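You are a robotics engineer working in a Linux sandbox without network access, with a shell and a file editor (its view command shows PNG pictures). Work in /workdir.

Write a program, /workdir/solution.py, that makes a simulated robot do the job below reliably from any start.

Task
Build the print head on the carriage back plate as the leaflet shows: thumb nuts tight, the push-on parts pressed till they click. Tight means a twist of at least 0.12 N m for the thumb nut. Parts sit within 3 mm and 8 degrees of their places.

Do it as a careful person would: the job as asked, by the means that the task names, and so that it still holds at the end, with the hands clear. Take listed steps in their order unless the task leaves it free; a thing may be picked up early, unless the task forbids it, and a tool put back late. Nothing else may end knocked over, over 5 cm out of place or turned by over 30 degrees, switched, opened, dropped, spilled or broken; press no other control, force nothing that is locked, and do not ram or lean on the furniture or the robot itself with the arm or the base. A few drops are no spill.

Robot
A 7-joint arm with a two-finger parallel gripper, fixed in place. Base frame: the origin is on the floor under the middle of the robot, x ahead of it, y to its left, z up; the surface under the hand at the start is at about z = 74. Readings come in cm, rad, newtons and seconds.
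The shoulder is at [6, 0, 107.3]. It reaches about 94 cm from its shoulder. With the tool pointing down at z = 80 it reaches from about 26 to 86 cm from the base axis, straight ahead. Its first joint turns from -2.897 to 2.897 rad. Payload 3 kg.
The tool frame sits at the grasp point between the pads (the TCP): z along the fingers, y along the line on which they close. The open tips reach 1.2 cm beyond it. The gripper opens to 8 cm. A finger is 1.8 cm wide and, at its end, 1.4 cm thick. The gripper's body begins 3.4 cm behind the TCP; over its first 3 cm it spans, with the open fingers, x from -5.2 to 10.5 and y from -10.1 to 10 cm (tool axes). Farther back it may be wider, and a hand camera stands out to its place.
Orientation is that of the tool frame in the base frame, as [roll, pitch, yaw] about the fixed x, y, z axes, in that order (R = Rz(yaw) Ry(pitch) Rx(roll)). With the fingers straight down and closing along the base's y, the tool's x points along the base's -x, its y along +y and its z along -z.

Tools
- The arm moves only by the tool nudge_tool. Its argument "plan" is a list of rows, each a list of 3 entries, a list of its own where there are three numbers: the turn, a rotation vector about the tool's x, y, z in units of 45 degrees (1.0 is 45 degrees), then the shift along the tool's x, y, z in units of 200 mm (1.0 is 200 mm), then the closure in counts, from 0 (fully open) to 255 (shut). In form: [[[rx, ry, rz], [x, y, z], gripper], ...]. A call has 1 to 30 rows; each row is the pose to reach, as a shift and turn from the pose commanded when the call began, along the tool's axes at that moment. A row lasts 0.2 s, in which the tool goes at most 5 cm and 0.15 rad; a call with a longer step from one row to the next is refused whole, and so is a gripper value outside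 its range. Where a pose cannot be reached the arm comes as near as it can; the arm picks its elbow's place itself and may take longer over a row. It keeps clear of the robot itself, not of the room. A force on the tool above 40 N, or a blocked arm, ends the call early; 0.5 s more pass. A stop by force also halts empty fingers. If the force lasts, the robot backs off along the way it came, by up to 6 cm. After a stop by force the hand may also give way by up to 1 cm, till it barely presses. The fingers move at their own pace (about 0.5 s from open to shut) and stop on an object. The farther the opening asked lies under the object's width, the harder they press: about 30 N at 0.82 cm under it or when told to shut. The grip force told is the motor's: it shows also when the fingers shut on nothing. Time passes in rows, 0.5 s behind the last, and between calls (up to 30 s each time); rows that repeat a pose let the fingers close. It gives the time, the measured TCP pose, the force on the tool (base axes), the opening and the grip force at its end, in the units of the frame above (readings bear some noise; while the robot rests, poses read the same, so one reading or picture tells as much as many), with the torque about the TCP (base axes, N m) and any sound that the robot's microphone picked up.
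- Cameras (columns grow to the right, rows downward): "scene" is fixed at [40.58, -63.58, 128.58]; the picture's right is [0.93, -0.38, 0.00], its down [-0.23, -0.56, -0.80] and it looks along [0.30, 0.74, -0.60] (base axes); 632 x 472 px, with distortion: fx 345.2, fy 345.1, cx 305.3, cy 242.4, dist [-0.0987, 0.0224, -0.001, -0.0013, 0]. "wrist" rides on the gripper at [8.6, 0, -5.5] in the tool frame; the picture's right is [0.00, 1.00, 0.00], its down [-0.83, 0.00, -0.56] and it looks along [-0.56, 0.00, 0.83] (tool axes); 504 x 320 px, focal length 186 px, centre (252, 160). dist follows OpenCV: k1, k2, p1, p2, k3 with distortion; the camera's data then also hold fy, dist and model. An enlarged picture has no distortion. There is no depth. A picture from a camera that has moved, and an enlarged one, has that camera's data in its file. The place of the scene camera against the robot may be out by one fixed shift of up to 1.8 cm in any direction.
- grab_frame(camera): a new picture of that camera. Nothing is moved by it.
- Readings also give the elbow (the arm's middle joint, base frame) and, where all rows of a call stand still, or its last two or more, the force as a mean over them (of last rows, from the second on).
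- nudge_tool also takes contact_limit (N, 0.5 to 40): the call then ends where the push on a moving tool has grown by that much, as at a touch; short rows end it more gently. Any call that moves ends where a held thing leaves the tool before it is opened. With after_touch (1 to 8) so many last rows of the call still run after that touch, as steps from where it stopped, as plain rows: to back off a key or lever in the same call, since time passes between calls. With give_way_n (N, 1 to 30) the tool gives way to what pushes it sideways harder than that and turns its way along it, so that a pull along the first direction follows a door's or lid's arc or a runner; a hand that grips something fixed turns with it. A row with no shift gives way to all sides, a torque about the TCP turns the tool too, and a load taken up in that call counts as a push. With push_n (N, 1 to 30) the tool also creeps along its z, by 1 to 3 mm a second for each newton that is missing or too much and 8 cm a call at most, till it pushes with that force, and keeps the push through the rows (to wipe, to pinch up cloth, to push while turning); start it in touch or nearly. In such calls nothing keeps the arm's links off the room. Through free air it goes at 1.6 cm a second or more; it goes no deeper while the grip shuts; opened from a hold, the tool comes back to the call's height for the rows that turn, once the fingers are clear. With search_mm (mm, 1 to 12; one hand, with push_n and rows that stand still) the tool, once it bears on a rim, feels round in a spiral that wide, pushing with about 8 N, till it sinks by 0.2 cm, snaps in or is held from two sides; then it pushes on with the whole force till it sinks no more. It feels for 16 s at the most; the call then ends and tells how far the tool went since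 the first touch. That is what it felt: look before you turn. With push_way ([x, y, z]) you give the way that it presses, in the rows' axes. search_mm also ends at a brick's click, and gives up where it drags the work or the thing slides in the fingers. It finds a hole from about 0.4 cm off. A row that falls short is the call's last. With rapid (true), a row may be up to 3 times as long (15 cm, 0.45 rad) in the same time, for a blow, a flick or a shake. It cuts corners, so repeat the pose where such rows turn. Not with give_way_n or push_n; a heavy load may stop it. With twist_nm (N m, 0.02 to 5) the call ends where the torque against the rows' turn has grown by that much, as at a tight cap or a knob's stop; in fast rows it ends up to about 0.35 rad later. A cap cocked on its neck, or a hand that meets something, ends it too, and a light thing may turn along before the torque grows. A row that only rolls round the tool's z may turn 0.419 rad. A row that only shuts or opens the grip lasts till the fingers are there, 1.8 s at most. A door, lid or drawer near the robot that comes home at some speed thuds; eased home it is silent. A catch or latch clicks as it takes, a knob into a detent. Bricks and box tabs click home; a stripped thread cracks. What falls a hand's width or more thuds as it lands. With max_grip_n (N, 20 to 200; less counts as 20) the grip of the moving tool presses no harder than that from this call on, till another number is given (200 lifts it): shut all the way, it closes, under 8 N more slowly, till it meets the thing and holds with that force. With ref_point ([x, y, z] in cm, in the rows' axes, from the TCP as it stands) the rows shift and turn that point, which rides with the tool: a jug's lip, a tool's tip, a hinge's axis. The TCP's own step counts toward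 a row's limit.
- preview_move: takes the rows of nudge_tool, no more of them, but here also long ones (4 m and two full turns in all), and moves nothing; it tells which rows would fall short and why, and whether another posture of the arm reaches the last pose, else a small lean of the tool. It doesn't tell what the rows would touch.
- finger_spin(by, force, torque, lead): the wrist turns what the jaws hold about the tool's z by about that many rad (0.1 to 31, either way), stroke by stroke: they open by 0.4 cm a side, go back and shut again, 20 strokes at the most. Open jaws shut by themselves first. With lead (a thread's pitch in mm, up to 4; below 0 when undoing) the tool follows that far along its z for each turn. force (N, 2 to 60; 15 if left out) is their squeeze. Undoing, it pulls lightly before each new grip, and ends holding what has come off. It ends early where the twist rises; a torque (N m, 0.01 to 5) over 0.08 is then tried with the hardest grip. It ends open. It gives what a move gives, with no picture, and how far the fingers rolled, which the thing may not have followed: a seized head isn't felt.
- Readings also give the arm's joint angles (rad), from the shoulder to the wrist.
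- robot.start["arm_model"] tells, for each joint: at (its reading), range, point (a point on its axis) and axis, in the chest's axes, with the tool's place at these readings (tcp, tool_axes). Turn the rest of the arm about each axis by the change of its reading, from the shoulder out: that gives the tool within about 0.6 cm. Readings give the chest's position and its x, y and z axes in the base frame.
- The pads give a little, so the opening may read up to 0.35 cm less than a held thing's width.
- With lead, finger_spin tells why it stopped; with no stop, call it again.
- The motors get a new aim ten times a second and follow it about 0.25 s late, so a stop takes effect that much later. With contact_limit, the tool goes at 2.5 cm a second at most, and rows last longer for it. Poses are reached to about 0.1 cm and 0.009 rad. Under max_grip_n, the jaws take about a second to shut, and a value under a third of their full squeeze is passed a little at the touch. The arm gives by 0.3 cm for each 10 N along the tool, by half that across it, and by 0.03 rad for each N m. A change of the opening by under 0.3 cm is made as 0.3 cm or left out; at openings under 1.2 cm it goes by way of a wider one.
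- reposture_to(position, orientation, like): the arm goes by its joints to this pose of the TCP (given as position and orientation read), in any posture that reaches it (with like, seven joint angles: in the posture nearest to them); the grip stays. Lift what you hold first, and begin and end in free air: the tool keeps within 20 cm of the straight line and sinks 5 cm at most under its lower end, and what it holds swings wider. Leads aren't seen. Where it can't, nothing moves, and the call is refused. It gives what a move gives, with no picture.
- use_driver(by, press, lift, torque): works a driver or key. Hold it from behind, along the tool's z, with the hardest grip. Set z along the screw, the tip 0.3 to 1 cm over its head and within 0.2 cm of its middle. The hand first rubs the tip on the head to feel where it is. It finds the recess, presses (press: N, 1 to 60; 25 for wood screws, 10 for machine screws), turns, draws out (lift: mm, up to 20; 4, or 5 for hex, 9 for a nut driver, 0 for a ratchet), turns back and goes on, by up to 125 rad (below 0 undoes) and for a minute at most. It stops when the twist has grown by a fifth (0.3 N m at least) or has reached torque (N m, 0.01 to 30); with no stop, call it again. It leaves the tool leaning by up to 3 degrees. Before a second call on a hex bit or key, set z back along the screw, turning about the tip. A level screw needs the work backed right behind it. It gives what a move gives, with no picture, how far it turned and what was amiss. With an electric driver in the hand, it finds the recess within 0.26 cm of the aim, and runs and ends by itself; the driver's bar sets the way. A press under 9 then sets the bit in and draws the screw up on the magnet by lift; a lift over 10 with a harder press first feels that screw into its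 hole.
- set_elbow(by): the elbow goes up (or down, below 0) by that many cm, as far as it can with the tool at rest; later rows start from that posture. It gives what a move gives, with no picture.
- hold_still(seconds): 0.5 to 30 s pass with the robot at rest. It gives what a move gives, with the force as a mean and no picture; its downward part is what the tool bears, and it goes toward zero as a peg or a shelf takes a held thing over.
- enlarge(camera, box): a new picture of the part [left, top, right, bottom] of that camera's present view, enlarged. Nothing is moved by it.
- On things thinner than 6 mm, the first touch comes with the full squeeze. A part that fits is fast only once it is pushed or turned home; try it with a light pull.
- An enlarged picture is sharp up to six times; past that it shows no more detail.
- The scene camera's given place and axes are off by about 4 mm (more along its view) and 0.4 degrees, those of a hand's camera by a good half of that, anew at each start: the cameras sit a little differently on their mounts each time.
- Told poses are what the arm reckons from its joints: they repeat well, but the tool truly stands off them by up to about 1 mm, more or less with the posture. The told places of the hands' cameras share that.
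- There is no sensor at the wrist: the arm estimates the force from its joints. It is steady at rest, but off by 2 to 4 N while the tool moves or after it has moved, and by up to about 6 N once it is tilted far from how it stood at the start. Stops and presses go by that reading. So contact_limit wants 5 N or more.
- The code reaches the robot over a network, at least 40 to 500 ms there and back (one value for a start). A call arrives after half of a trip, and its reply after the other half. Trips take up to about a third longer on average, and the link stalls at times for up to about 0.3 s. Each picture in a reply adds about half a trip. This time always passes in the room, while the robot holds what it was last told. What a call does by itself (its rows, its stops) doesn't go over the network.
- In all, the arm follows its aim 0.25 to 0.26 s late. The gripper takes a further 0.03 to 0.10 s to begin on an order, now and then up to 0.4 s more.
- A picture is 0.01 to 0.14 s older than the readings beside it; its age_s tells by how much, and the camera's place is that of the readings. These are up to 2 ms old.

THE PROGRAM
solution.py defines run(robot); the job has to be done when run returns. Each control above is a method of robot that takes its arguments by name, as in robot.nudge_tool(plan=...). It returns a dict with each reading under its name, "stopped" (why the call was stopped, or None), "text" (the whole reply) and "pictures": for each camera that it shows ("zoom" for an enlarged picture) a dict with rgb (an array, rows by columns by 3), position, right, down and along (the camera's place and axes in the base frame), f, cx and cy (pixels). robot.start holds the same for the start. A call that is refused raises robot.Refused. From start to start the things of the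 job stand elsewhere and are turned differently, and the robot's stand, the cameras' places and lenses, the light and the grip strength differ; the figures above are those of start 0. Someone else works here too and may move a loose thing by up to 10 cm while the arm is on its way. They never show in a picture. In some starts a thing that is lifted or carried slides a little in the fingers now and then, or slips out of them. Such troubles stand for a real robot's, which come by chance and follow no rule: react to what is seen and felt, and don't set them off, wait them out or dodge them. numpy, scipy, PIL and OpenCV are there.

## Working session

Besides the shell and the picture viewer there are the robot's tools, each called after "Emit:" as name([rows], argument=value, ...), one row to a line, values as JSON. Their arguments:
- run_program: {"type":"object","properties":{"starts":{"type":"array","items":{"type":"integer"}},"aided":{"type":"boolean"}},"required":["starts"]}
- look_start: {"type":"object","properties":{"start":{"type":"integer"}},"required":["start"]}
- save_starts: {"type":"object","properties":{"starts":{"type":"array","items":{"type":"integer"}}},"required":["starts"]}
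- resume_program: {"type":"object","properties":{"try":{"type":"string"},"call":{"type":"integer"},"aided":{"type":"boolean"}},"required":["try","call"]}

Start 0 reads:
time_s: 0.0
position: [51.9, -11.98, 108.92]
orientation: [-3.141, 0.0, -3.14]
ft_force: [0.0, 0.0, 0.0]
wrist_torque: [0.0, 0.0, 0.0]
gripper_width: 8.01
grasp_force: 0.2
joint angles: [0.012, -0.241, -0.253, 2.281, -0.068, 1.096, -0.202]
elbow: [6.32, -2.11, 139.9]
chest position: [0.01, -0.02, 107.29]
chest axes: [[1.0, 0.0004, 0.0], [-0.0004, 1.0, 0.0], [0.0, 0.0, 1.0]]
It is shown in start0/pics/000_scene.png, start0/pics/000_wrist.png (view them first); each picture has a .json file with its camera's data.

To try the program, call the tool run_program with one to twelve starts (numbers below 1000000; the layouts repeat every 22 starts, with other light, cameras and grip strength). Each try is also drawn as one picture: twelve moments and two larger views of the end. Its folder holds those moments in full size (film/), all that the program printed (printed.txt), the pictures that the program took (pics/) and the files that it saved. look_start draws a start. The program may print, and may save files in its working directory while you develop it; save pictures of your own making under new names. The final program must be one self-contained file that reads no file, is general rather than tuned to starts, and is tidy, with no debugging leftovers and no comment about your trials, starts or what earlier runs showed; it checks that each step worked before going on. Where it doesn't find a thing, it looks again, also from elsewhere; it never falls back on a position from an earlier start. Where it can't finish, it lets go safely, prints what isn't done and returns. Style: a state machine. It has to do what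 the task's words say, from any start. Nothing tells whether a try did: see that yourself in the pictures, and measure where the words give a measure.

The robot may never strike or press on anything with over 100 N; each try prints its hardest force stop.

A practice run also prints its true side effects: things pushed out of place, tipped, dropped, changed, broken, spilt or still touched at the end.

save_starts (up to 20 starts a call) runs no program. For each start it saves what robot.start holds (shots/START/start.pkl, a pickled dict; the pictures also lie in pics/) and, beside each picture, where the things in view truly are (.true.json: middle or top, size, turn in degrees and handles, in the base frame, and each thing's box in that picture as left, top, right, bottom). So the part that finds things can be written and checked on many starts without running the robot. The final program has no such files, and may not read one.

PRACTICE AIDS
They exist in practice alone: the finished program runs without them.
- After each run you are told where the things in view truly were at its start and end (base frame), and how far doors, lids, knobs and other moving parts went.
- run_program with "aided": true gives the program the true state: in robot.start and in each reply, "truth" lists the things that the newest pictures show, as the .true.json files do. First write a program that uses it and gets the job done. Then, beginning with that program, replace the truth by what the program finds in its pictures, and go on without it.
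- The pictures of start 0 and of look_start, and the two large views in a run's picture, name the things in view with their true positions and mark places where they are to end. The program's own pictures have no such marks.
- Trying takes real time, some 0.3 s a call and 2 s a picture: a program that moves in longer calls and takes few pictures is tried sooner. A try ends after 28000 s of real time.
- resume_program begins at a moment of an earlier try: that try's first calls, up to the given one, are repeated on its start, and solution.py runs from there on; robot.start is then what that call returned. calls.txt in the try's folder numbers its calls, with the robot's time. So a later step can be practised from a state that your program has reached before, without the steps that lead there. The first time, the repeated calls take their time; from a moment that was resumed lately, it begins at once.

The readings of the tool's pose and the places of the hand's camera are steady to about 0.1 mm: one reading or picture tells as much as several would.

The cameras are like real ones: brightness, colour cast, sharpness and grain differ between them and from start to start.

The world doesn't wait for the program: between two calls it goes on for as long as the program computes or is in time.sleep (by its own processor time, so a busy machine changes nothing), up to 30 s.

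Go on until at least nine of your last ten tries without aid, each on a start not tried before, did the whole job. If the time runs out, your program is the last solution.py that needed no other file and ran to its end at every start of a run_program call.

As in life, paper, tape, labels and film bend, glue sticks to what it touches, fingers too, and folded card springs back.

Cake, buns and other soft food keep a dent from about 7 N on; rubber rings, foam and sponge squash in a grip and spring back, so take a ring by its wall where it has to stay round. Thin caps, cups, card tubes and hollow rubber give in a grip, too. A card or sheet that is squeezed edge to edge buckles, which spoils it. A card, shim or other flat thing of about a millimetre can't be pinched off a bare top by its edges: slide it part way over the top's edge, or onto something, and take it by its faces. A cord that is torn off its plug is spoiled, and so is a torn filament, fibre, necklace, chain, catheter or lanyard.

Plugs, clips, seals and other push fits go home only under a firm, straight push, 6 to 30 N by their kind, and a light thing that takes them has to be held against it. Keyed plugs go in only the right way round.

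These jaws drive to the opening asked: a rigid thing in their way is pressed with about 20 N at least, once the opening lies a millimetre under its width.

```bash
cd /workdir; ls -laR . | head -50; cat start0/pics/*.json; nproc; free -g; python3 -c "import sys, numpy, scipy, cv2, PIL; print(sys.version, numpy.__version__, scipy.__version__, cv2.__version__, PIL.__version__)"
```

```text
.:
total 16
drwxr-xr-x  4 agent agent 4096 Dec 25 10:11 .
drwxr-xr-x 22 root  root  4096 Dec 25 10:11 ..
drwxr-xr-x  2 agent agent 4096 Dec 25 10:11 pics
drwxr-xr-x  3 agent agent 4096 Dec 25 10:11 start0

./pics:
total 8
drwxr-xr-x 2 agent agent 4096 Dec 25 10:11 .
drwxr-xr-x 4 agent agent 4096 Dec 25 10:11 ..

./start0:
total 12
drwxr-xr-x 3 agent agent 4096 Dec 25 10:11 .
drwxr-xr-x 4 agent agent 4096 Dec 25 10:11 ..
drwxr-xr-x 2 agent agent 4096 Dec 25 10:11 pics

./start0/pics:
total 704
drwxr-xr-x 2 agent agent   4096 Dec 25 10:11 .
drwxr-xr-x 3 agent agent   4096 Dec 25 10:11 ..
-rw-r--r-- 1 agent agent    275 Jan  1  1970 000_scene.json
-rw-r--r-- 1 agent agent 475052 Jan  1  1970 000_scene.png
-rw-r--r-- 1 agent agent    192 Jan  1  1970 000_wrist.json
-rw-r--r-- 1 agent agent 226853 Jan  1  1970 000_wrist.png
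{"position": [40.58, -63.58, 128.58], "right": [0.9267, -0.3758, 0.0], "down": [-0.2268, -0.5591, -0.7975], "along": [0.2997, 0.739, -0.6033], "f": 345.2, "cx": 305.3, "cy": 242.4, "fy": 345.1, "dist": [-0.0987, 0.0224, -0.001, -0.0013, 0], "model": "radial", "age_s": 0.075}{"position": [43.46, -12.03, 114.44], "right": [-0.0023, 1.0, -0.0015], "down": [0.8271, 0.0027, 0.5621], "along": [0.5621, 0.0, -0.8271], "f": 186.1, "cx": 252.0, "cy": 160.0, "age_s": 0.021}2
               total        used        free      shared  buff/cache   available
Mem:               3           0           3           0           0           3
Swap:              0           0           0
3.13.15 (main, Aug  5 2026, 12:25:43) [GCC 15.3.0] 2.3.5 1.16.1 4.12.0 12.3.0
```

View /workdir/start0/pics/000_scene.png

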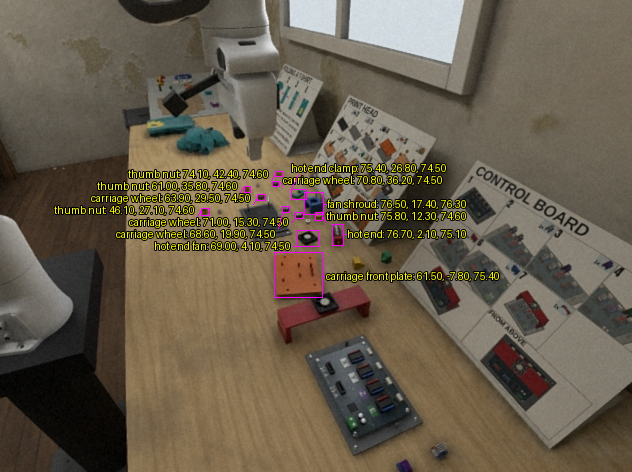

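View /workdir/start0/pics/000_wrist.png

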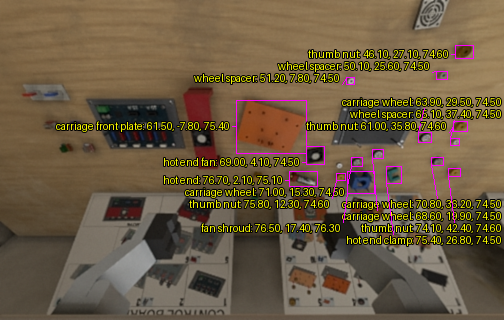

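Emit:
save_starts(starts=[0,1,2,3,4,5,6,7,8,9,10,11,12,13,14,15,16,17,18,19])

```text
shots/0: start.pkl, pics/000_scene.true.json, pics/000_wrist.true.json
shots/1: start.pkl, pics/000_scene.true.json, pics/000_wrist.true.json
shots/2: start.pkl, pics/000_scene.true.json, pics/000_wrist.true.json
shots/3: start.pkl, pics/000_scene.true.json, pics/000_wrist.true.json
shots/4: start.pkl, pics/000_scene.true.json, pics/000_wrist.true.json
shots/5: start.pkl, pics/000_scene.true.json, pics/000_wrist.true.json
shots/6: start.pkl, pics/000_scene.true.json, pics/000_wrist.true.json
shots/7: start.pkl, pics/000_scene.true.json, pics/000_wrist.true.json
shots/8: start.pkl, pics/000_scene.true.json, pics/000_wrist.true.json
shots/9: start.pkl, pics/000_scene.true.json, pics/000_wrist.true.json
shots/10: start.pkl, pics/000_scene.true.json, pics/000_wrist.true.json
shots/11: start.pkl, pics/000_scene.true.json, pics/000_wrist.true.json
shots/12: start.pkl, pics/000_scene.true.json, pics/000_wrist.true.json
shots/13: start.pkl, pics/000_scene.true.json, pics/000_wrist.true.json
shots/14: start.pkl, pics/000_scene.true.json, pics/000_wrist.true.json
shots/15: start.pkl, pics/000_scene.true.json, pics/000_wrist.true.json
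shots/16: start.pkl, pics/000_scene.true.json, pics/000_wrist.true.json
shots/17: start.pkl, pics/000_scene.true.json, pics/000_wrist.true.json
shots/18: start.pkl, pics/000_scene.true.json, pics/000_wrist.true.json
shots/19: start.pkl, pics/000_scene.true.json, pics/000_wrist.true.json
```

Emit:
look_start(start=1)

```text
time_s: 0.0
position: [39.28, 28.5, 101.83]
orientation: [3.142, 0.0, -3.141]
ft_force: [0.0, 0.0, 0.0]
wrist_torque: [0.0, 0.0, 0.0]
gripper_width: 8.0
grasp_force: 0.1
joint angles: [0.698, -0.262, 0.009, 2.503, 0.003, 0.901, 0.707]
elbow: [5.81, -0.1, 139.99]
chest position: [0.01, 0.0, 107.3]
chest axes: [[1.0, 0.0, 0.0], [0.0, 1.0, 0.0], [0.0, 0.0, 1.0]]
pictures: runs/002_start1/pics/000_scene.png, runs/002_start1/pics/000_wrist.png
```

```bash
cd /workdir; ls -R shots/0 runs; cat shots/0/pics/000_scene.true.json; echo; cat shots/0/pics/000_wrist.true.json; python3 -c "
import pickle
d=pickle.load(open('shots/0/start.pkl','rb'))
for k,v in d.items():
    if k=='pictures':
        for c,p in v.items(): print(c,{a:(b if a!='rgb' else b.shape) for a,b in p.items()})
    else: print(k,repr(v))
"
```

```text
runs:
002_start1

runs/002_start1:
pics

runs/002_start1/pics:
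000_scene.json
000_scene.png
000_wrist.json
000_wrist.png

shots/0:
pics
start.pkl

shots/0/pics:
000_scene.json
000_scene.png
000_scene.true.json
000_wrist.json
000_wrist.png
000_wrist.true.json
{"time_s": 0.0, "things": [{"name": "wheel spacer", "centre": [65.1, 37.4, 74.5], "size": [1.2, 1.2, 1.0], "yaw": 125.0, "tilt": 0, "foot_top_z": [74.0, 75.0]}, {"name": "carriage wheel", "centre": [71.0, 15.3, 74.5], "size": [2.4, 2.4, 1.0], "yaw": 64.0, "tilt": 0, "foot_top_z": [74.0, 75.0], "box": [295, 212, 303, 218]}, {"name": "wheel spacer", "centre": [50.1, 25.6, 74.5], "size": [1.2, 1.2, 1.0], "yaw": -38.0, "tilt": 0, "foot_top_z": [74.0, 75.0]}, {"name": "carriage wheel", "centre": [70.8, 36.2, 74.5], "size": [2.4, 2.4, 1.0], "yaw": -80.0, "tilt": 0, "foot_top_z": [74.0, 75.0], "box": [272, 181, 279, 186]}, {"name": "carriage wheel", "centre": [63.9, 29.5, 74.5], "size": [2.4, 2.4, 1.0], "yaw": -84.0, "tilt": 0, "foot_top_z": [74.0, 75.0], "box": [257, 194, 265, 200]}, {"name": "wheel spacer", "centre": [51.2, 7.8, 74.5], "size": [1.2, 1.2, 1.0], "yaw": -139.0, "tilt": 0, "foot_top_z": [74.0, 75.0]}, {"name": "carriage wheel", "centre": [68.6, 19.9, 74.5], "size": [2.4, 2.4, 1.0], "yaw": -171.0, "tilt": 0, "foot_top_z": [74.0, 75.0], "box": [282, 206, 289, 212]}, {"name": "carriage front plate", "centre": [61.5, -7.8, 75.4], "size": [13.6, 9.8, 2.8], "yaw": -106.0, "tilt": 0, "foot_top_z": [74.0, 76.8], "box": [274, 252, 322, 297]}, {"name": "hot end", "centre": [76.7, 2.1, 75.1], "size": [2.2, 8.3, 2.2], "yaw": -21.0, "tilt": 0, "foot_top_z": [74.0, 76.2], "box": [332, 224, 343, 245]}, {"name": "hot end fan", "centre": [69.0, 4.1, 74.5], "size": [4.0, 4.0, 1.0], "yaw": 12.0, "tilt": 0, "foot_top_z": [74.0, 75.0], "box": [297, 230, 318, 246]}, {"name": "thumb nut", "centre":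 [61.0, 35.8, 74.6], "size": [2.0, 2.0, 1.3], "yaw": -86.0, "tilt": 0, "foot_top_z": [74.0, 75.3], "box": [244, 186, 250, 192]}, {"name": "thumb nut", "centre": [46.1, 27.1, 74.6], "size": [2.0, 2.0, 1.3], "yaw": 101.0, "tilt": 0, "foot_top_z": [74.0, 75.3], "box": [201, 208, 209, 215]}, {"name": "thumb nut", "centre": [75.8, 12.3, 74.6], "size": [2.0, 2.0, 1.3], "yaw": -102.0, "tilt": 0, "foot_top_z": [74.0, 75.3], "box": [315, 212, 322, 220]}, {"name": "thumb nut", "centre": [74.1, 42.4, 74.6], "size": [2.0, 2.0, 1.3], "yaw": 163.0, "tilt": 0, "foot_top_z": [74.0, 75.3], "box": [275, 171, 282, 176]}, {"name": "hot end clamp", "centre": [75.4, 26.8, 74.5], "size": [4.5, 1.0, 2.6], "yaw": 32.0, "tilt": 90, "foot_top_z": [74.0, 75.0], "box": [291, 189, 306, 199]}, {"name": "fan shroud", "centre": [76.5, 17.4, 76.3], "size": [4.5, 4.0, 4.6], "yaw": -87.0, "tilt": 0, "foot_top_z": [74.0, 78.5], "box": [304, 192, 323, 214]}]}
{"time_s": 0.0, "things": [{"name": "wheel spacer", "centre": [65.1, 37.4, 74.5], "size": [1.2, 1.2, 1.0], "yaw": 125.0, "tilt": 0, "foot_top_z": [74.0, 75.0], "box": [450, 138, 459, 145]}, {"name": "carriage wheel", "centre": [71.0, 15.3, 74.5], "size": [2.4, 2.4, 1.0], "yaw": 64.0, "tilt": 0, "foot_top_z": [74.0, 75.0], "box": [351, 157, 362, 166]}, {"name": "wheel spacer", "centre": [50.1, 25.6, 74.5], "size": [1.2, 1.2, 1.0], "yaw": -38.0, "tilt": 0, "foot_top_z": [74.0, 75.0], "box": [436, 71, 447, 79]}, {"name": "carriage wheel", "centre": [70.8, 36.2, 74.5], "size": [2.4, 2.4, 1.0], "yaw": -80.0, "tilt": 0, "foot_top_z": [74.0, 75.0], "box": [431, 157, 443, 165]}, {"name": "carriage wheel", "centre": [63.9, 29.5, 74.5], "size": [2.4, 2.4, 1.0], "yaw": -84.0, "tilt": 0, "foot_top_z": [74.0, 75.0], "box": [418, 132, 431, 142]}, {"name": "wheel spacer",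 "centre": [51.2, 7.8, 74.5], "size": [1.2, 1.2, 1.0], "yaw": -139.0, "tilt": 0, "foot_top_z": [74.0, 75.0], "box": [346, 77, 354, 84]}, {"name": "carriage wheel", "centre": [68.6, 19.9, 74.5], "size": [2.4, 2.4, 1.0], "yaw": -171.0, "tilt": 0, "foot_top_z": [74.0, 75.0], "box": [372, 149, 383, 158]}, {"name": "carriage front plate", "centre": [61.5, -7.8, 75.4], "size": [13.6, 9.8, 2.8], "yaw": -106.0, "tilt": 0, "foot_top_z": [74.0, 76.8], "box": [236, 100, 306, 153]}, {"name": "hot end", "centre": [76.7, 2.1, 75.1], "size": [2.2, 8.3, 2.2], "yaw": -21.0, "tilt": 0, "foot_top_z": [74.0, 76.2], "box": [289, 171, 317, 186]}, {"name": "hot end fan", "centre": [69.0, 4.1, 74.5], "size": [4.0, 4.0, 1.0], "yaw": 12.0, "tilt": 0, "foot_top_z": [74.0, 75.0], "box": [306, 146, 324, 164]}, {"name": "thumb nut", "centre": [61.0, 35.8, 74.6], "size": [2.0, 2.0, 1.3], "yaw": -86.0, "tilt": 0, "foot_top_z": [74.0, 75.3], "box": [453, 121, 467, 131]}, {"name": "thumb nut", "centre": [46.1, 27.1, 74.6], "size": [2.0, 2.0, 1.3], "yaw": 101.0, "tilt": 0, "foot_top_z": [74.0, 75.3], "box": [455, 45, 473, 58]}, {"name": "thumb nut", "centre": [75.8, 12.3, 74.6], "size": [2.0, 2.0, 1.3], "yaw": -102.0, "tilt": 0, "foot_top_z": [74.0, 75.3], "box": [336, 173, 345, 180]}, {"name": "thumb nut", "centre": [74.1, 42.4, 74.6], "size": [2.0, 2.0, 1.3], "yaw": 163.0, "tilt": 0, "foot_top_z": [74.0, 75.3], "box": [448, 168, 460, 176]}, {"name": "hot end clamp", "centre": [75.4, 26.8, 74.5], "size": [4.5, 1.0, 2.6], "yaw": 32.0, "tilt": 90, "foot_top_z": [74.0, 75.0], "box": [386, 166, 401, 183]}, {"name": "fan shroud", "centre": [76.5, 17.4, 76.3], "size": [4.5, 4.0, 4.6], "yaw": -87.0, "tilt": 0, "foot_top_z": [74.0, 78.5], "box": [347, 171, 374, 193]}]}stopped None
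text 'time_s: 0.0\nposition: [51.9, -11.98, 108.92]\norientation: [-3.141, 0.0, -3.14]\nft_force: [0.0, 0.0, 0.0]\nwrist_torque: [0.0, 0.0, 0.0]\ngripper_width: 8.01\ngrasp_force: 0.2\njoint angles: [0.012, -0.241, -0.253, 2.281, -0.068, 1.096, -0.202]\nelbow: [6.32, -2.11, 139.9]\nchest position: [0.01, -0.02, 107.29]\nchest axes: [[1.0, 0.0004, 0.0], [-0.0004, 1.0, 0.0], [0.0, 0.0, 1.0]]'
time_s 0.0
position [51.9, -11.98, 108.92]
orientation [-3.141, 0.0, -3.14]
ft_force [0.0, 0.0, 0.0]
wrist_torque [0.0, 0.0, 0.0]
gripper_width 8.01
grasp_force 0.2
joint angles [0.012, -0.241, -0.253, 2.281, -0.068, 1.096, -0.202]
elbow [6.32, -2.11, 139.9]
chest position [0.01, -0.02, 107.29]
chest axes [[1.0, 0.0004, 0.0], [-0.0004, 1.0, 0.0], [0.0, 0.0, 1.0]]
scene {'position': array([ 40.58, -63.58, 128.58]), 'right': array([ 0.9267, -0.3758,  0.    ]), 'down': array([-0.2268, -0.5591, -0.7975]), 'along': array([ 0.2997,  0.739 , -0.6033]), 'f': 345.2, 'cx': 305.3, 'cy': 242.4, 'fy': 345.1, 'dist': array([-0.0987,  0.0224, -0.001 , -0.0013,  0.    ]), 'model': 'radial', 'age_s': 0.075, 'rgb': (472, 632, 3)}
wrist {'position': array([ 43.46, -12.03, 114.44]), 'right': array([-0.0023,  1.    , -0.0015]), 'down': array([0.8271, 0.0027, 0.5621]), 'along': array([ 0.5621,  0.    , -0.8271]), 'f': 186.1, 'cx': 252.0, 'cy': 160.0, 'age_s': 0.021, 'rgb': (320, 504, 3)}
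arm_model {'at': [0.01309, -0.24068, -0.25325, 2.28097, -0.06789, 1.09519, -0.20333], 'range': [[-2.86234, 2.86234], [-1.72788, 1.72788], [-2.86234, 2.86234], [0.10472, 3.03687], [-2.86234, 2.86234], [-0.57596, 3.12414], [-3.64774, 2.07694]], 'point': [[6.0, 0.0, 0.0], [6.0, 0.0, 0.0], [-1.53, -0.1, 30.69], [6.25, -2.06, 32.59], [43.27, -10.22, 22.31], [43.27, -10.22, 22.31], [51.89, -11.99, 11.61]], 'axis': [[0.0, 0.0, 1.0], [-0.0131, 0.9999, 0.0], [-0.2383, -0.0031, 0.9712], [0.2306, 0.9712, 0.0597], [0.8707, -0.1786, -0.4582], [0.2006, 0.9797, -0.0007], [-0.0006, -0.0005, -1.0]], 'slides': [False, False, False, False, False, False, False], 'tcp': [51.88, -12.0, 1.61], 'tool_axes': [[-1.0, -0.0013, 0.0006], [-0.0013, 1.0, -0.0005], [-0.0006, -0.0005, -1.0]]}
```

View /workdir/runs/002_start1/pics/000_scene.png

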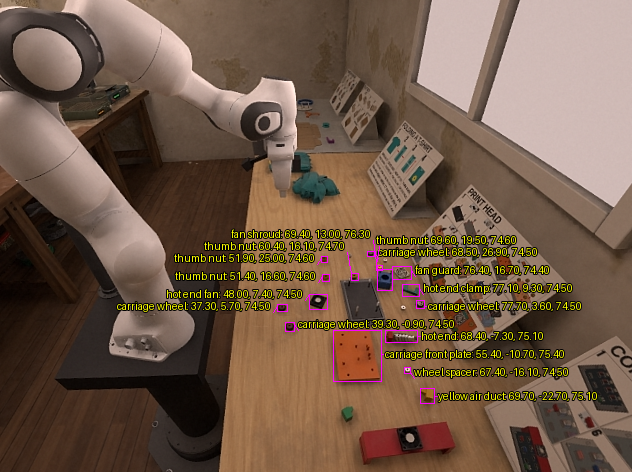

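View /workdir/runs/002_start1/pics/000_wrist.png

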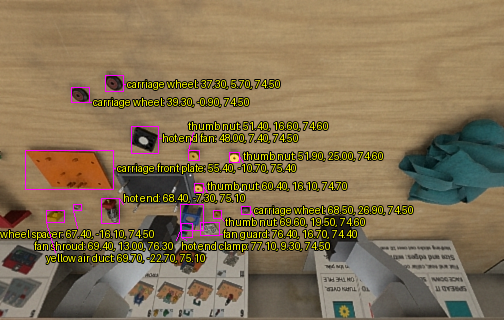

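```bash
cd /workdir; python3 - <<'E'
import json,glob
for s in range(20):
    T={}
    for c in ('scene','wrist'):
        for t in json.load(open(f'shots/{s}/pics/000_{c}.true.json'))['things']:
            T[(t['name'],tuple(t['centre']))]=t
    print('---',s,len(T))
    if s in(1,2,3):
        for k,t in sorted(T.items()): print({a:b for a,b in t.items() if a!='box'})
    else:
        import collections
        print(dict(collections.Counter(k[0] for k in T)))
E
python3 - <<'E'
from PIL import Image
for c,(w,h) in (('scene',(632,472)),):
  for k in range(2):
    im=Image.new('RGB',(w*3,h*3))
    for i in range(9):
        a=Image.open(f'/workdir/shots/{k*9+i+2}/pics/000_{c}.png'); print(a.size)
        im.paste(a,((i%3)*w,(i//3)*h))
    im.save(f'/workdir/pics/m_{c}{k}.png')
E
```

```text
--- 0 16
{'wheel spacer': 3, 'carriage wheel': 4, 'carriage front plate': 1, 'hot end': 1, 'hot end fan': 1, 'thumb nut': 4, 'hot end clamp': 1, 'fan shroud': 1}
--- 1 16
{'name': 'carriage front plate', 'centre': [55.4, -10.7, 75.4], 'size': [13.6, 9.8, 2.8], 'yaw': -92.0, 'tilt': 0, 'foot_top_z': [74.0, 76.8]}
{'name': 'carriage wheel', 'centre': [37.3, 5.7, 74.5], 'size': [2.4, 2.4, 1.0], 'yaw': 111.0, 'tilt': 0, 'foot_top_z': [74.0, 75.0]}
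{'name': 'carriage wheel', 'centre': [39.3, -0.9, 74.5], 'size': [2.4, 2.4, 1.0], 'yaw': 16.0, 'tilt': 0, 'foot_top_z': [74.0, 75.0]}
{'name': 'carriage wheel', 'centre': [68.5, 26.9, 74.5], 'size': [2.4, 2.4, 1.0], 'yaw': 4.0, 'tilt': 0, 'foot_top_z': [74.0, 75.0]}
{'name': 'carriage wheel', 'centre': [77.7, 3.6, 74.5], 'size': [2.4, 2.4, 1.0], 'yaw': -68.0, 'tilt': 0, 'foot_top_z': [74.0, 75.0]}
{'name': 'fan guard', 'centre': [76.4, 16.7, 74.4], 'size': [4.0, 4.0, 0.8], 'yaw': 17.0, 'tilt': 0, 'foot_top_z': [74.0, 74.8]}
{'name': 'fan shroud', 'centre': [69.4, 13.0, 76.3], 'size': [4.5, 4.0, 4.6], 'yaw': -107.0, 'tilt': 0, 'foot_top_z': [74.0, 78.5]}
{'name': 'hot end', 'centre': [68.4, -7.3, 75.1], 'size': [2.2, 8.3, 2.2], 'yaw': -100.0, 'tilt': 0, 'foot_top_z': [74.0, 76.2]}
{'name': 'hot end clamp', 'centre': [77.1, 9.3, 74.5], 'size': [4.5, 1.0, 2.6], 'yaw': -32.0, 'tilt': 90, 'foot_top_z': [74.0, 75.0]}
{'name': 'hot end fan', 'centre': [48.0, 7.4, 74.5], 'size': [4.0, 4.0, 1.0], 'yaw': -120.0, 'tilt': 0, 'foot_top_z': [74.0, 75.0]}
{'name': 'thumb nut', 'centre': [51.4, 16.6, 74.6], 'size': [2.0, 2.0, 1.3], 'yaw': 85.0, 'tilt': 0, 'foot_top_z': [74.0, 75.3]}
{'name': 'thumb nut', 'centre': [51.9, 25.0, 74.6], 'size': [2.0, 2.0, 1.3], 'yaw': -110.0, 'tilt': 0, 'foot_top_z': [74.0, 75.3]}
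{'name': 'thumb nut', 'centre': [60.4, 16.1, 74.7], 'size': [2.0, 2.0, 1.3], 'yaw': 3.0, 'tilt': 4, 'foot_top_z': [74.0, 75.4]}
{'name': 'thumb nut', 'centre': [69.6, 19.5, 74.6], 'size': [2.0, 2.0, 1.3], 'yaw': 4.0, 'tilt': 0, 'foot_top_z': [74.0, 75.3]}
{'name': 'wheel spacer', 'centre': [67.4, -16.1, 74.5], 'size': [1.2, 1.2, 1.0], 'yaw': 67.0, 'tilt': 0, 'foot_top_z': [74.0, 75.0]}
{'name': 'yellow air duct', 'centre': [69.7, -22.7, 75.1], 'size': [2.6, 2.2, 2.2], 'yaw': 158.0, 'tilt': 0, 'foot_top_z': [74.0, 76.2]}
--- 2 16
{'name': 'carriage front plate', 'centre': [61.3, -1.5, 75.4], 'size': [13.6, 9.8, 2.8], 'yaw': 107.0, 'tilt': 0, 'foot_top_z': [74.0, 76.8]}
{'name': 'carriage wheel', 'centre': [42.8, 33.1, 74.5], 'size': [2.4, 2.4, 1.0], 'yaw': -20.0, 'tilt': 0, 'foot_top_z': [74.0, 75.0]}
{'name': 'carriage wheel', 'centre': [65.5, 36.1, 74.5], 'size': [2.4, 2.4, 1.0], 'yaw': 178.0, 'tilt': 0, 'foot_top_z': [74.0, 75.0]}
{'name': 'carriage wheel', 'centre': [73.0, 27.5, 74.5], 'size': [2.4, 2.4, 1.0], 'yaw': 136.0, 'tilt': 0, 'foot_top_z': [74.0, 75.0]}
{'name': 'carriage wheel', 'centre': [77.6, 29.6, 74.5], 'size': [2.4, 2.4, 1.0], 'yaw': -101.0, 'tilt': 0, 'foot_top_z': [74.0, 75.0]}
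{'name': 'fan guard', 'centre': [77.2, 15.4, 74.4], 'size': [4.0, 4.0, 0.8], 'yaw': 75.0, 'tilt': 0, 'foot_top_z': [74.0, 74.8]}
{'name': 'fan shroud', 'centre': [74.5, -2.5, 76.3], 'size': [4.5, 4.0, 4.6], 'yaw': -119.0, 'tilt': 0, 'foot_top_z': [74.0, 78.5]}
{'name': 'hot end', 'centre': [39.6, 8.9, 75.1], 'size': [2.2, 8.3, 2.2], 'yaw': 127.0, 'tilt': 0, 'foot_top_z': [74.0, 76.2]}
{'name': 'hot end clamp', 'centre': [69.6, 17.5, 74.5], 'size': [4.5, 1.0, 2.6], 'yaw': -180.0, 'tilt': 90, 'foot_top_z': [74.0, 75.0]}
{'name': 'hot end fan', 'centre': [72.5, 21.5, 74.5], 'size': [4.0, 4.0, 1.0], 'yaw': -90.0, 'tilt': 0, 'foot_top_z': [74.0, 75.0]}
{'name': 'thumb nut', 'centre': [59.1, 41.2, 74.6], 'size': [2.0, 2.0, 1.3], 'yaw': 123.0, 'tilt': 0, 'foot_top_z': [74.0, 75.3]}
{'name': 'thumb nut', 'centre': [70.0, 11.7, 74.6], 'size': [2.0, 2.0, 1.3], 'yaw': -131.0, 'tilt': 0, 'foot_top_z': [74.0, 75.3]}
{'name': 'thumb nut', 'centre': [72.4, 38.5, 74.6], 'size': [2.0, 2.0, 1.3], 'yaw': 162.0, 'tilt': 0, 'foot_top_z': [74.0, 75.3]}
{'name': 'wheel spacer', 'centre': [45.3, 25.9, 74.5], 'size': [1.2, 1.2, 1.0], 'yaw': -34.0, 'tilt': 0, 'foot_top_z': [74.0, 75.0]}
{'name': 'wheel spacer', 'centre': [48.3, 34.0, 74.5], 'size': [1.2, 1.2, 1.0], 'yaw': -114.0, 'tilt': 0, 'foot_top_z': [74.0, 75.0]}
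{'name': 'wheel spacer', 'centre': [59.7, 32.6, 74.5], 'size': [1.2, 1.2, 1.0], 'yaw': 94.0, 'tilt': 0, 'foot_top_z': [74.0, 75.0]}
--- 3 15
{'name': 'carriage front plate', 'centre': [50.2, 27.5, 75.4], 'size': [13.6, 9.8, 2.8], 'yaw': -60.0, 'tilt': 0, 'foot_top_z': [74.0, 76.8]}
{'name': 'carriage wheel', 'centre': [21.2, 43.5, 74.5], 'size': [2.4, 2.4, 1.0], 'yaw': -123.0, 'tilt': 0, 'foot_top_z': [74.0, 75.0]}
{'name': 'carriage wheel', 'centre': [25.0, 39.3, 74.5], 'size': [2.4, 2.4, 1.0], 'yaw': -51.0, 'tilt': 0, 'foot_top_z': [74.0, 75.0]}
{'name': 'carriage wheel', 'centre': [27.3, 56.0, 74.5], 'size': [2.4, 2.4, 1.0], 'yaw': 80.0, 'tilt': 0, 'foot_top_z': [74.0, 75.0]}
{'name': 'carriage wheel', 'centre': [30.8, 59.3, 74.5], 'size': [2.4, 2.4, 1.0], 'yaw': 135.0, 'tilt': 0, 'foot_top_z': [74.0, 75.0]}
{'name': 'fan guard', 'centre': [32.2, 81.6, 74.4], 'size': [4.0, 4.0, 0.8], 'yaw': 24.0, 'tilt': 0, 'foot_top_z': [74.0, 74.8]}
{'name': 'fan shroud', 'centre': [56.5, 58.4, 76.3], 'size': [4.5, 4.0, 4.6], 'yaw': 101.0, 'tilt': 0, 'foot_top_z': [74.0, 78.5]}
{'name': 'green air duct', 'centre': [58.8, 41.8, 75.1], 'size': [2.6, 2.2, 2.2], 'yaw': 147.0, 'tilt': 0, 'foot_top_z': [74.0, 76.2]}
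{'name': 'hot end', 'centre': [36.4, 30.5, 75.1], 'size': [2.2, 8.3, 2.2], 'yaw': -27.0, 'tilt': 0, 'foot_top_z': [74.0, 76.2]}
{'name': 'hot end clamp', 'centre': [39.8, 72.4, 74.5], 'size': [4.5, 1.0, 2.6], 'yaw': -92.0, 'tilt': 90, 'foot_top_z': [74.0, 75.0]}
{'name': 'hot end fan', 'centre': [34.9, 39.4, 74.5], 'size': [4.0, 4.0, 1.0], 'yaw': -46.0, 'tilt': 0, 'foot_top_z': [74.0, 75.0]}
{'name': 'thumb nut', 'centre': [22.1, 51.6, 74.6], 'size': [2.0, 2.0, 1.3], 'yaw': -119.0, 'tilt': 0, 'foot_top_z': [74.0, 75.3]}
{'name': 'thumb nut', 'centre': [30.3, 45.8, 74.6], 'size': [2.0, 2.0, 1.3], 'yaw': 47.0, 'tilt': 0, 'foot_top_z': [74.0, 75.3]}
{'name': 'thumb nut', 'centre': [51.2, 41.5, 74.6], 'size': [2.0, 2.0, 1.3], 'yaw': -21.0, 'tilt': 0, 'foot_top_z': [74.0, 75.3]}
{'name': 'yellow air duct', 'centre': [72.2, 44.5, 75.1], 'size': [2.6, 2.2, 2.2], 'yaw': -1.0, 'tilt': 0, 'foot_top_z': [74.0, 76.2]}
--- 4 16
{'wheel spacer': 4, 'carriage wheel': 4, 'carriage front plate': 1, 'hot end': 1, 'hot end fan': 1, 'thumb nut': 4, 'hot end clamp': 1}
--- 5 16
{'carriage wheel': 4, 'wheel spacer': 2, 'carriage front plate': 1, 'hot end': 1, 'hot end fan': 1, 'thumb nut': 4, 'hot end clamp': 1, 'fan shroud': 1, 'fan guard': 1}
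--- 6 16
{'wheel spacer': 4, 'carriage wheel': 4, 'carriage front plate': 1, 'hot end': 1, 'hot end fan': 1, 'thumb nut': 4, 'hot end clamp': 1}
--- 7 16
{'wheel spacer': 4, 'carriage wheel': 4, 'carriage front plate': 1, 'hot end': 1, 'hot end fan': 1, 'thumb nut': 4, 'hot end clamp': 1}
--- 8 16
{'wheel spacer': 4, 'carriage wheel': 4, 'carriage front plate': 1, 'hot end': 1, 'hot end fan': 1, 'thumb nut': 4, 'hot end clamp': 1}
--- 9 16
{'wheel spacer': 2, 'carriage wheel': 4, 'carriage front plate': 1, 'hot end': 1, 'hot end fan': 1, 'thumb nut': 4, 'hot end clamp': 1, 'fan shroud': 1, 'fan guard': 1}
--- 10 16
{'wheel spacer': 4, 'carriage wheel': 4, 'carriage front plate': 1, 'hot end': 1, 'hot end fan': 1, 'thumb nut': 4, 'hot end clamp': 1}
--- 11 16
{'wheel spacer': 4, 'carriage wheel': 4, 'carriage front plate': 1, 'hot end': 1, 'hot end fan': 1, 'thumb nut': 4, 'hot end clamp': 1}
--- 12 16
{'wheel spacer': 3, 'carriage wheel': 4, 'carriage front plate': 1, 'hot end': 1, 'hot end fan': 1, 'thumb nut': 4, 'hot end clamp': 1, 'fan shroud': 1}
--- 13 16
{'carriage wheel': 4, 'wheel spacer': 2, 'carriage front plate': 1, 'hot end': 1, 'hot end fan': 1, 'thumb nut': 3, 'hot end clamp': 1, 'fan shroud': 1, 'fan guard': 1, 'yellow air duct': 1}
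--- 14 16
{'wheel spacer': 3, 'carriage wheel': 4, 'carriage front plate': 1, 'hot end': 1, 'hot end fan': 1, 'thumb nut': 4, 'hot end clamp': 1, 'fan shroud': 1}
--- 15 16
{'wheel spacer': 2, 'carriage wheel': 4, 'carriage front plate': 1, 'hot end': 1, 'hot end fan': 1, 'thumb nut': 4, 'hot end clamp': 1, 'fan shroud': 1, 'fan guard': 1}
--- 16 16
{'wheel spacer': 3, 'carriage wheel': 4, 'carriage front plate': 1, 'hot end': 1, 'hot end fan': 1, 'thumb nut': 4, 'hot end clamp': 1, 'fan shroud': 1}
--- 17 16
{'wheel spacer': 3, 'carriage wheel': 4, 'carriage front plate': 1, 'hot end': 1, 'hot end fan': 1, 'thumb nut': 4, 'hot end clamp': 1, 'fan shroud': 1}
--- 18 16
{'wheel spacer': 4, 'carriage wheel': 4, 'carriage front plate': 1, 'hot end': 1, 'hot end fan': 1, 'thumb nut': 4, 'hot end clamp': 1}
--- 19 16
{'wheel spacer': 4, 'carriage wheel': 4, 'carriage front plate': 1, 'hot end': 1, 'hot end fan': 1, 'thumb nut': 4, 'hot end clamp': 1}
(632, 472)
(632, 472)
(632, 472)
(632, 472)
(632, 472)
(632, 472)
(632, 472)
(632, 472)
(632, 472)
(632, 472)
(632, 472)
(632, 472)
(632, 472)
(632, 472)
(632, 472)
(632, 472)
(632, 472)
(632, 472)
```

View /workdir/pics/m_scene0.png

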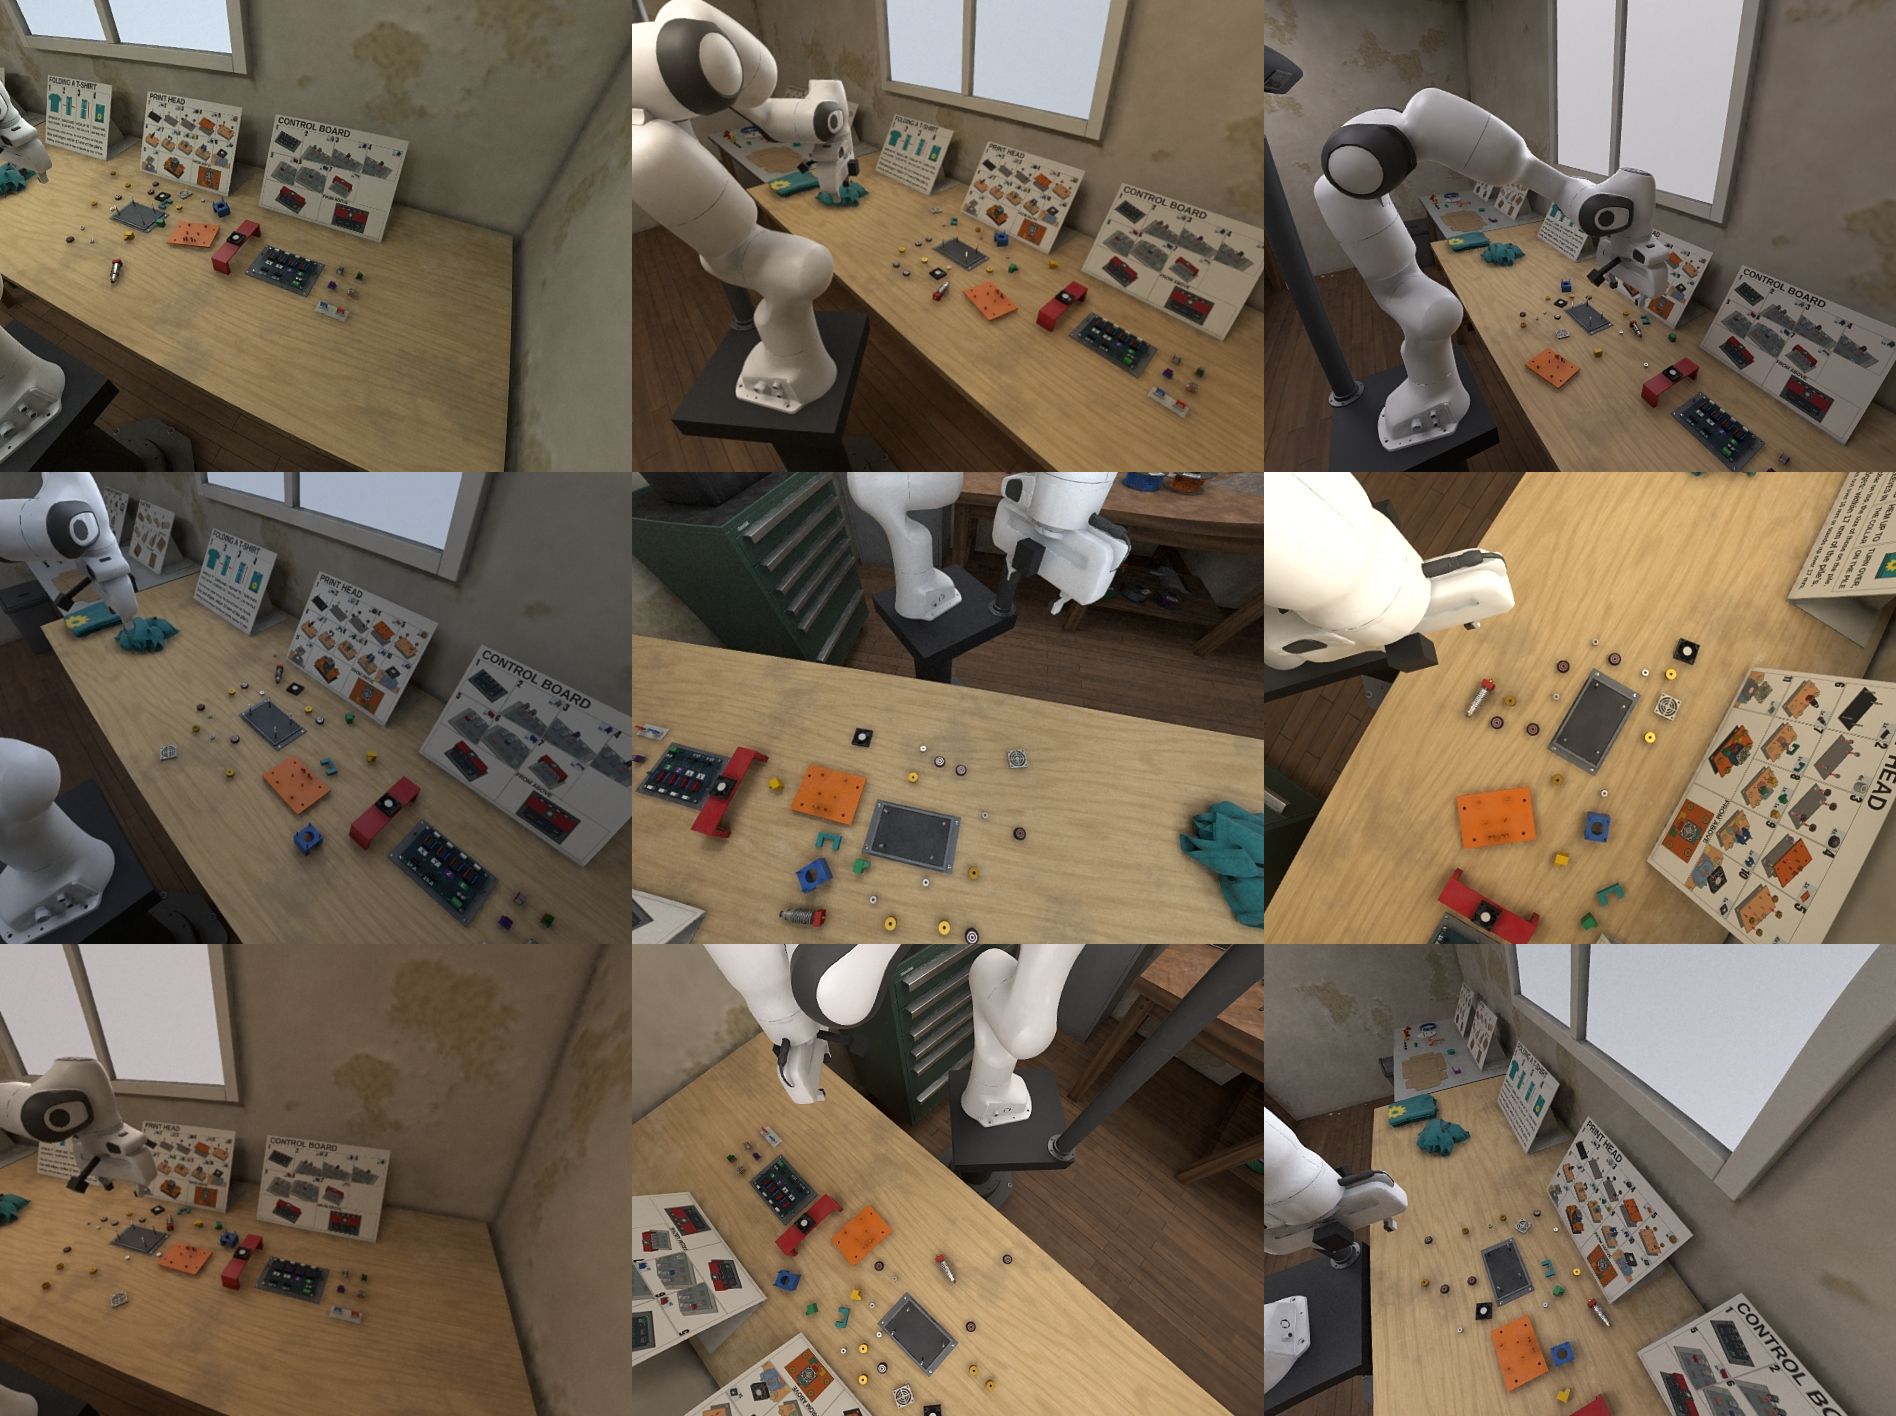

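```bash
mkdir -p /workdir/dev; cd /workdir; cat > dev/base.py <<'E'
import math, time
import numpy as np
import cv2
from scipy.spatial.transform import Rotation as Rot

def rpy2R(o):
    return Rot.from_euler('xyz', o).as_matrix()

def downR(yaw, tilt=0.0):
    """fingers down; yaw=0: tool x along -base x.  tilt>0 leans the fingers toward +x (forward)"""
    R0 = np.diag([-1., 1., -1.])
    return Rot.from_euler('z', yaw).as_matrix() @ Rot.from_euler('y', -tilt).as_matrix() @ R0

class Arm:
    def __init__(s, robot):
        s.r = robot
        s.last = robot.start
        s.p = np.array(robot.start['position'], float)
        s.R = rpy2R(robot.start['orientation'])
        s.g = 0
    def upd(s, r):
        s.last = r
        s.p = np.array(r['position'], float)
        s.R = rpy2R(r['orientation'])
        return r
    def goto(s, p, R=None, g=None, step=4.5, rstep=0.14, **kw):
        p = np.array(p, float)
        R = s.R if R is None else R
        if g is not None: s.g = g
        while True:
            d = s.R.T @ (p - s.p)
            rv = Rot.from_matrix(s.R.T @ R).as_rotvec()
            n = max(1, int(math.ceil(np.linalg.norm(d) / step)), int(math.ceil(np.linalg.norm(rv) / rstep)))
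            m = min(n, 30)
            plan = [[list(rv * k / n / (math.pi / 4)), list(d * k / n / 20), s.g] for k in range(1, m + 1)]
            r = s.upd(s.r.nudge_tool(plan=plan, **kw))
            if m == n or r['stopped']:
                return r

def save(name, pic):
    import pickle
    cv2.imwrite(name + '.png', pic['rgb'][..., ::-1])
    pickle.dump(pic, open(name + '.pkl', 'wb'))
E
cat dev/base.py > solution.py; cat >> solution.py <<'E'

def run(robot):
    a = Arm(robot)
    r = a.goto([62, 18, 105], downR(0, 0.35))
    print(r['text'], list(r.keys()), list(r['pictures'].keys()))
    save('w0', r['pictures']['wrist'])
    t=time.time()
    r = robot.enlarge(camera='wrist', box=[168, 40, 336, 200])
    print(r['text'], list(r.keys()), {k:(v if k!='rgb' else v.shape) for k,v in r['pictures']['zoom'].items()})
    save('z0', r['pictures']['zoom'])
    r = robot.enlarge(camera='wrist', box=[200, 100, 284, 153])
    print(r['text'], list(r.keys()), {k:(v if k!='rgb' else v.shape) for k,v in r['pictures']['zoom'].items()})
    save('z1', r['pictures']['zoom'])
    r = robot.enlarge(camera='wrist', box=[0, 0, 504, 320])
    print(r['text'], list(r.keys()), {k:(v if k!='rgb' else v.shape) for k,v in r['pictures']['zoom'].items()})
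    save('z2', r['pictures']['zoom'])
    r = robot.grab_frame(camera='wrist')
    print(r['text'], list(r.keys()))
E
```

```text
(no output)
```

Emit:
run_program(starts=[0])

```text
start 0: the program crashed; ended at 3 s after 1 calls; force stops 0; side effects: none; picture: runs/003_start0/film.png
truly, at the start (base frame, cm): wheel spacer middle [65.1, 37.4, 74.5], turned 125.0 degrees; carriage wheel middle [71.0, 15.3, 74.5], turned 64.0 degrees; wheel spacer middle [50.1, 25.6, 74.5], turned -38.0 degrees; carriage wheel middle [70.8, 36.2, 74.5], turned -80.0 degrees; carriage wheel middle [63.9, 29.5, 74.5], turned -84.0 degrees; wheel spacer middle [51.2, 7.8, 74.5], turned -139.0 degrees; carriage wheel middle [68.6, 19.9, 74.5], turned -171.0 degrees; carriage front plate middle [61.5, -7.8, 75.4], turned -106.0 degrees; hot end middle [76.7, 2.1, 75.1], turned -21.0 degrees; hot end fan middle [69.0, 4.1, 74.5], turned 12.0 degrees; thumb nut middle [61.0, 35.8, 74.6], turned -86.0 degrees; thumb nut middle [46.1, 27.1, 74.6], turned 101.0 degrees; thumb nut middle [75.8, 12.3, 74.6], turned -102.0 degrees; thumb nut middle [74.1, 42.4, 74.6], turned 163.0 degrees; hot end clamp middle [75.4, 26.8, 74.5], turned 32.0 degrees; fan shroud middle [76.5, 17.4, 76.3], turned -87.0 degrees
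truly, at the end (base frame, cm): wheel spacer middle [65.1, 37.4, 74.5], turned 125.0 degrees; carriage wheel middle [71.0, 15.3, 74.5], turned 64.0 degrees; carriage wheel middle [70.8, 36.2, 74.5], turned -80.0 degrees; wheel spacer middle [72.0, 11.0, 74.5], turned -152.0 degrees; carriage wheel middle [63.9, 29.5, 74.5], turned -84.0 degrees; carriage wheel middle [68.6, 19.9, 74.5], turned -171.0 degrees; carriage front plate middle [61.5, -7.8, 75.4], turned -106.0 degrees; hot end middle [76.7, 2.1, 75.1], turned -21.0 degrees; hot end fan middle [69.0, 4.1, 74.5], turned 12.0 degrees; thumb nut middle [61.0, 35.8, 74.6], turned -86.0 degrees; thumb nut middle [46.1, 27.1, 74.6], turned 101.0 degrees; thumb nut middle [75.8, 12.3, 74.6], turned -102.0 degrees; thumb nut middle [74.1, 42.4, 74.6], turned 163.0 degrees; hot end clamp middle [75.4, 26.8, 74.5], turned 32.0 degrees; fan shroud middle [76.5, 17.4, 76.3], turned -87.0 degrees; fan guard middle [40.6, 18.2, 74.4], turned -84.0 degrees
time_s: 2.9
position: [62.01, 17.87, 105.02]
orientation: [-3.138, 0.351, -3.14]
ft_force: [-0.3, -0.7, 0.7]
wrist_torque: [0.06, -0.01, -0.04]
gripper_width: 8.01
grasp_force: 0.0
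joint angles: [0.223, 0.005, 0.099, 2.227, -0.202, 0.585, 0.471]
elbow: [14.0, 2.69, 138.9]
joints allow a turn about the tool's z of: [1.571, -4.014]
chest position: [0.01, -0.02, 107.29]
chest axes: [[1.0, 0.0, 0.0], [0.0, 1.0, 0.0], [0.0, 0.0, 1.0]] ['stopped', 'text', 'time_s', 'position', 'orientation', 'ft_force', 'wrist_torque', 'gripper_width', 'grasp_force', 'joint angles', 'elbow', "joints allow a turn about the tool's z of", 'chest position', 'chest axes', 'pictures'] []
Traceback (most recent call last):
  File "solution.py", line 49, in run
    save('w0', r['pictures']['wrist'])
               ~~~~~~~~~~~~~^^^^^^^^^
KeyError: 'wrist'
```

```bash
cd /workdir; sed -i "s/    save('w0', r\['pictures'\]\['wrist'\])/    r = robot.grab_frame(camera='wrist'); save('w0', r['pictures']['wrist'])/" solution.py; tail -20 solution.py
```

```text
    cv2.imwrite(name + '.png', pic['rgb'][..., ::-1])
    pickle.dump(pic, open(name + '.pkl', 'wb'))

def run(robot):
    a = Arm(robot)
    r = a.goto([62, 18, 105], downR(0, 0.35))
    print(r['text'], list(r.keys()), list(r['pictures'].keys()))
    r = robot.grab_frame(camera='wrist'); save('w0', r['pictures']['wrist'])
    t=time.time()
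    r = robot.enlarge(camera='wrist', box=[168, 40, 336, 200])
    print(r['text'], list(r.keys()), {k:(v if k!='rgb' else v.shape) for k,v in r['pictures']['zoom'].items()})
    save('z0', r['pictures']['zoom'])
    r = robot.enlarge(camera='wrist', box=[200, 100, 284, 153])
    print(r['text'], list(r.keys()), {k:(v if k!='rgb' else v.shape) for k,v in r['pictures']['zoom'].items()})
    save('z1', r['pictures']['zoom'])
    r = robot.enlarge(camera='wrist', box=[0, 0, 504, 320])
    print(r['text'], list(r.keys()), {k:(v if k!='rgb' else v.shape) for k,v in r['pictures']['zoom'].items()})
    save('z2', r['pictures']['zoom'])
    r = robot.grab_frame(camera='wrist')
    print(r['text'], list(r.keys()))
```

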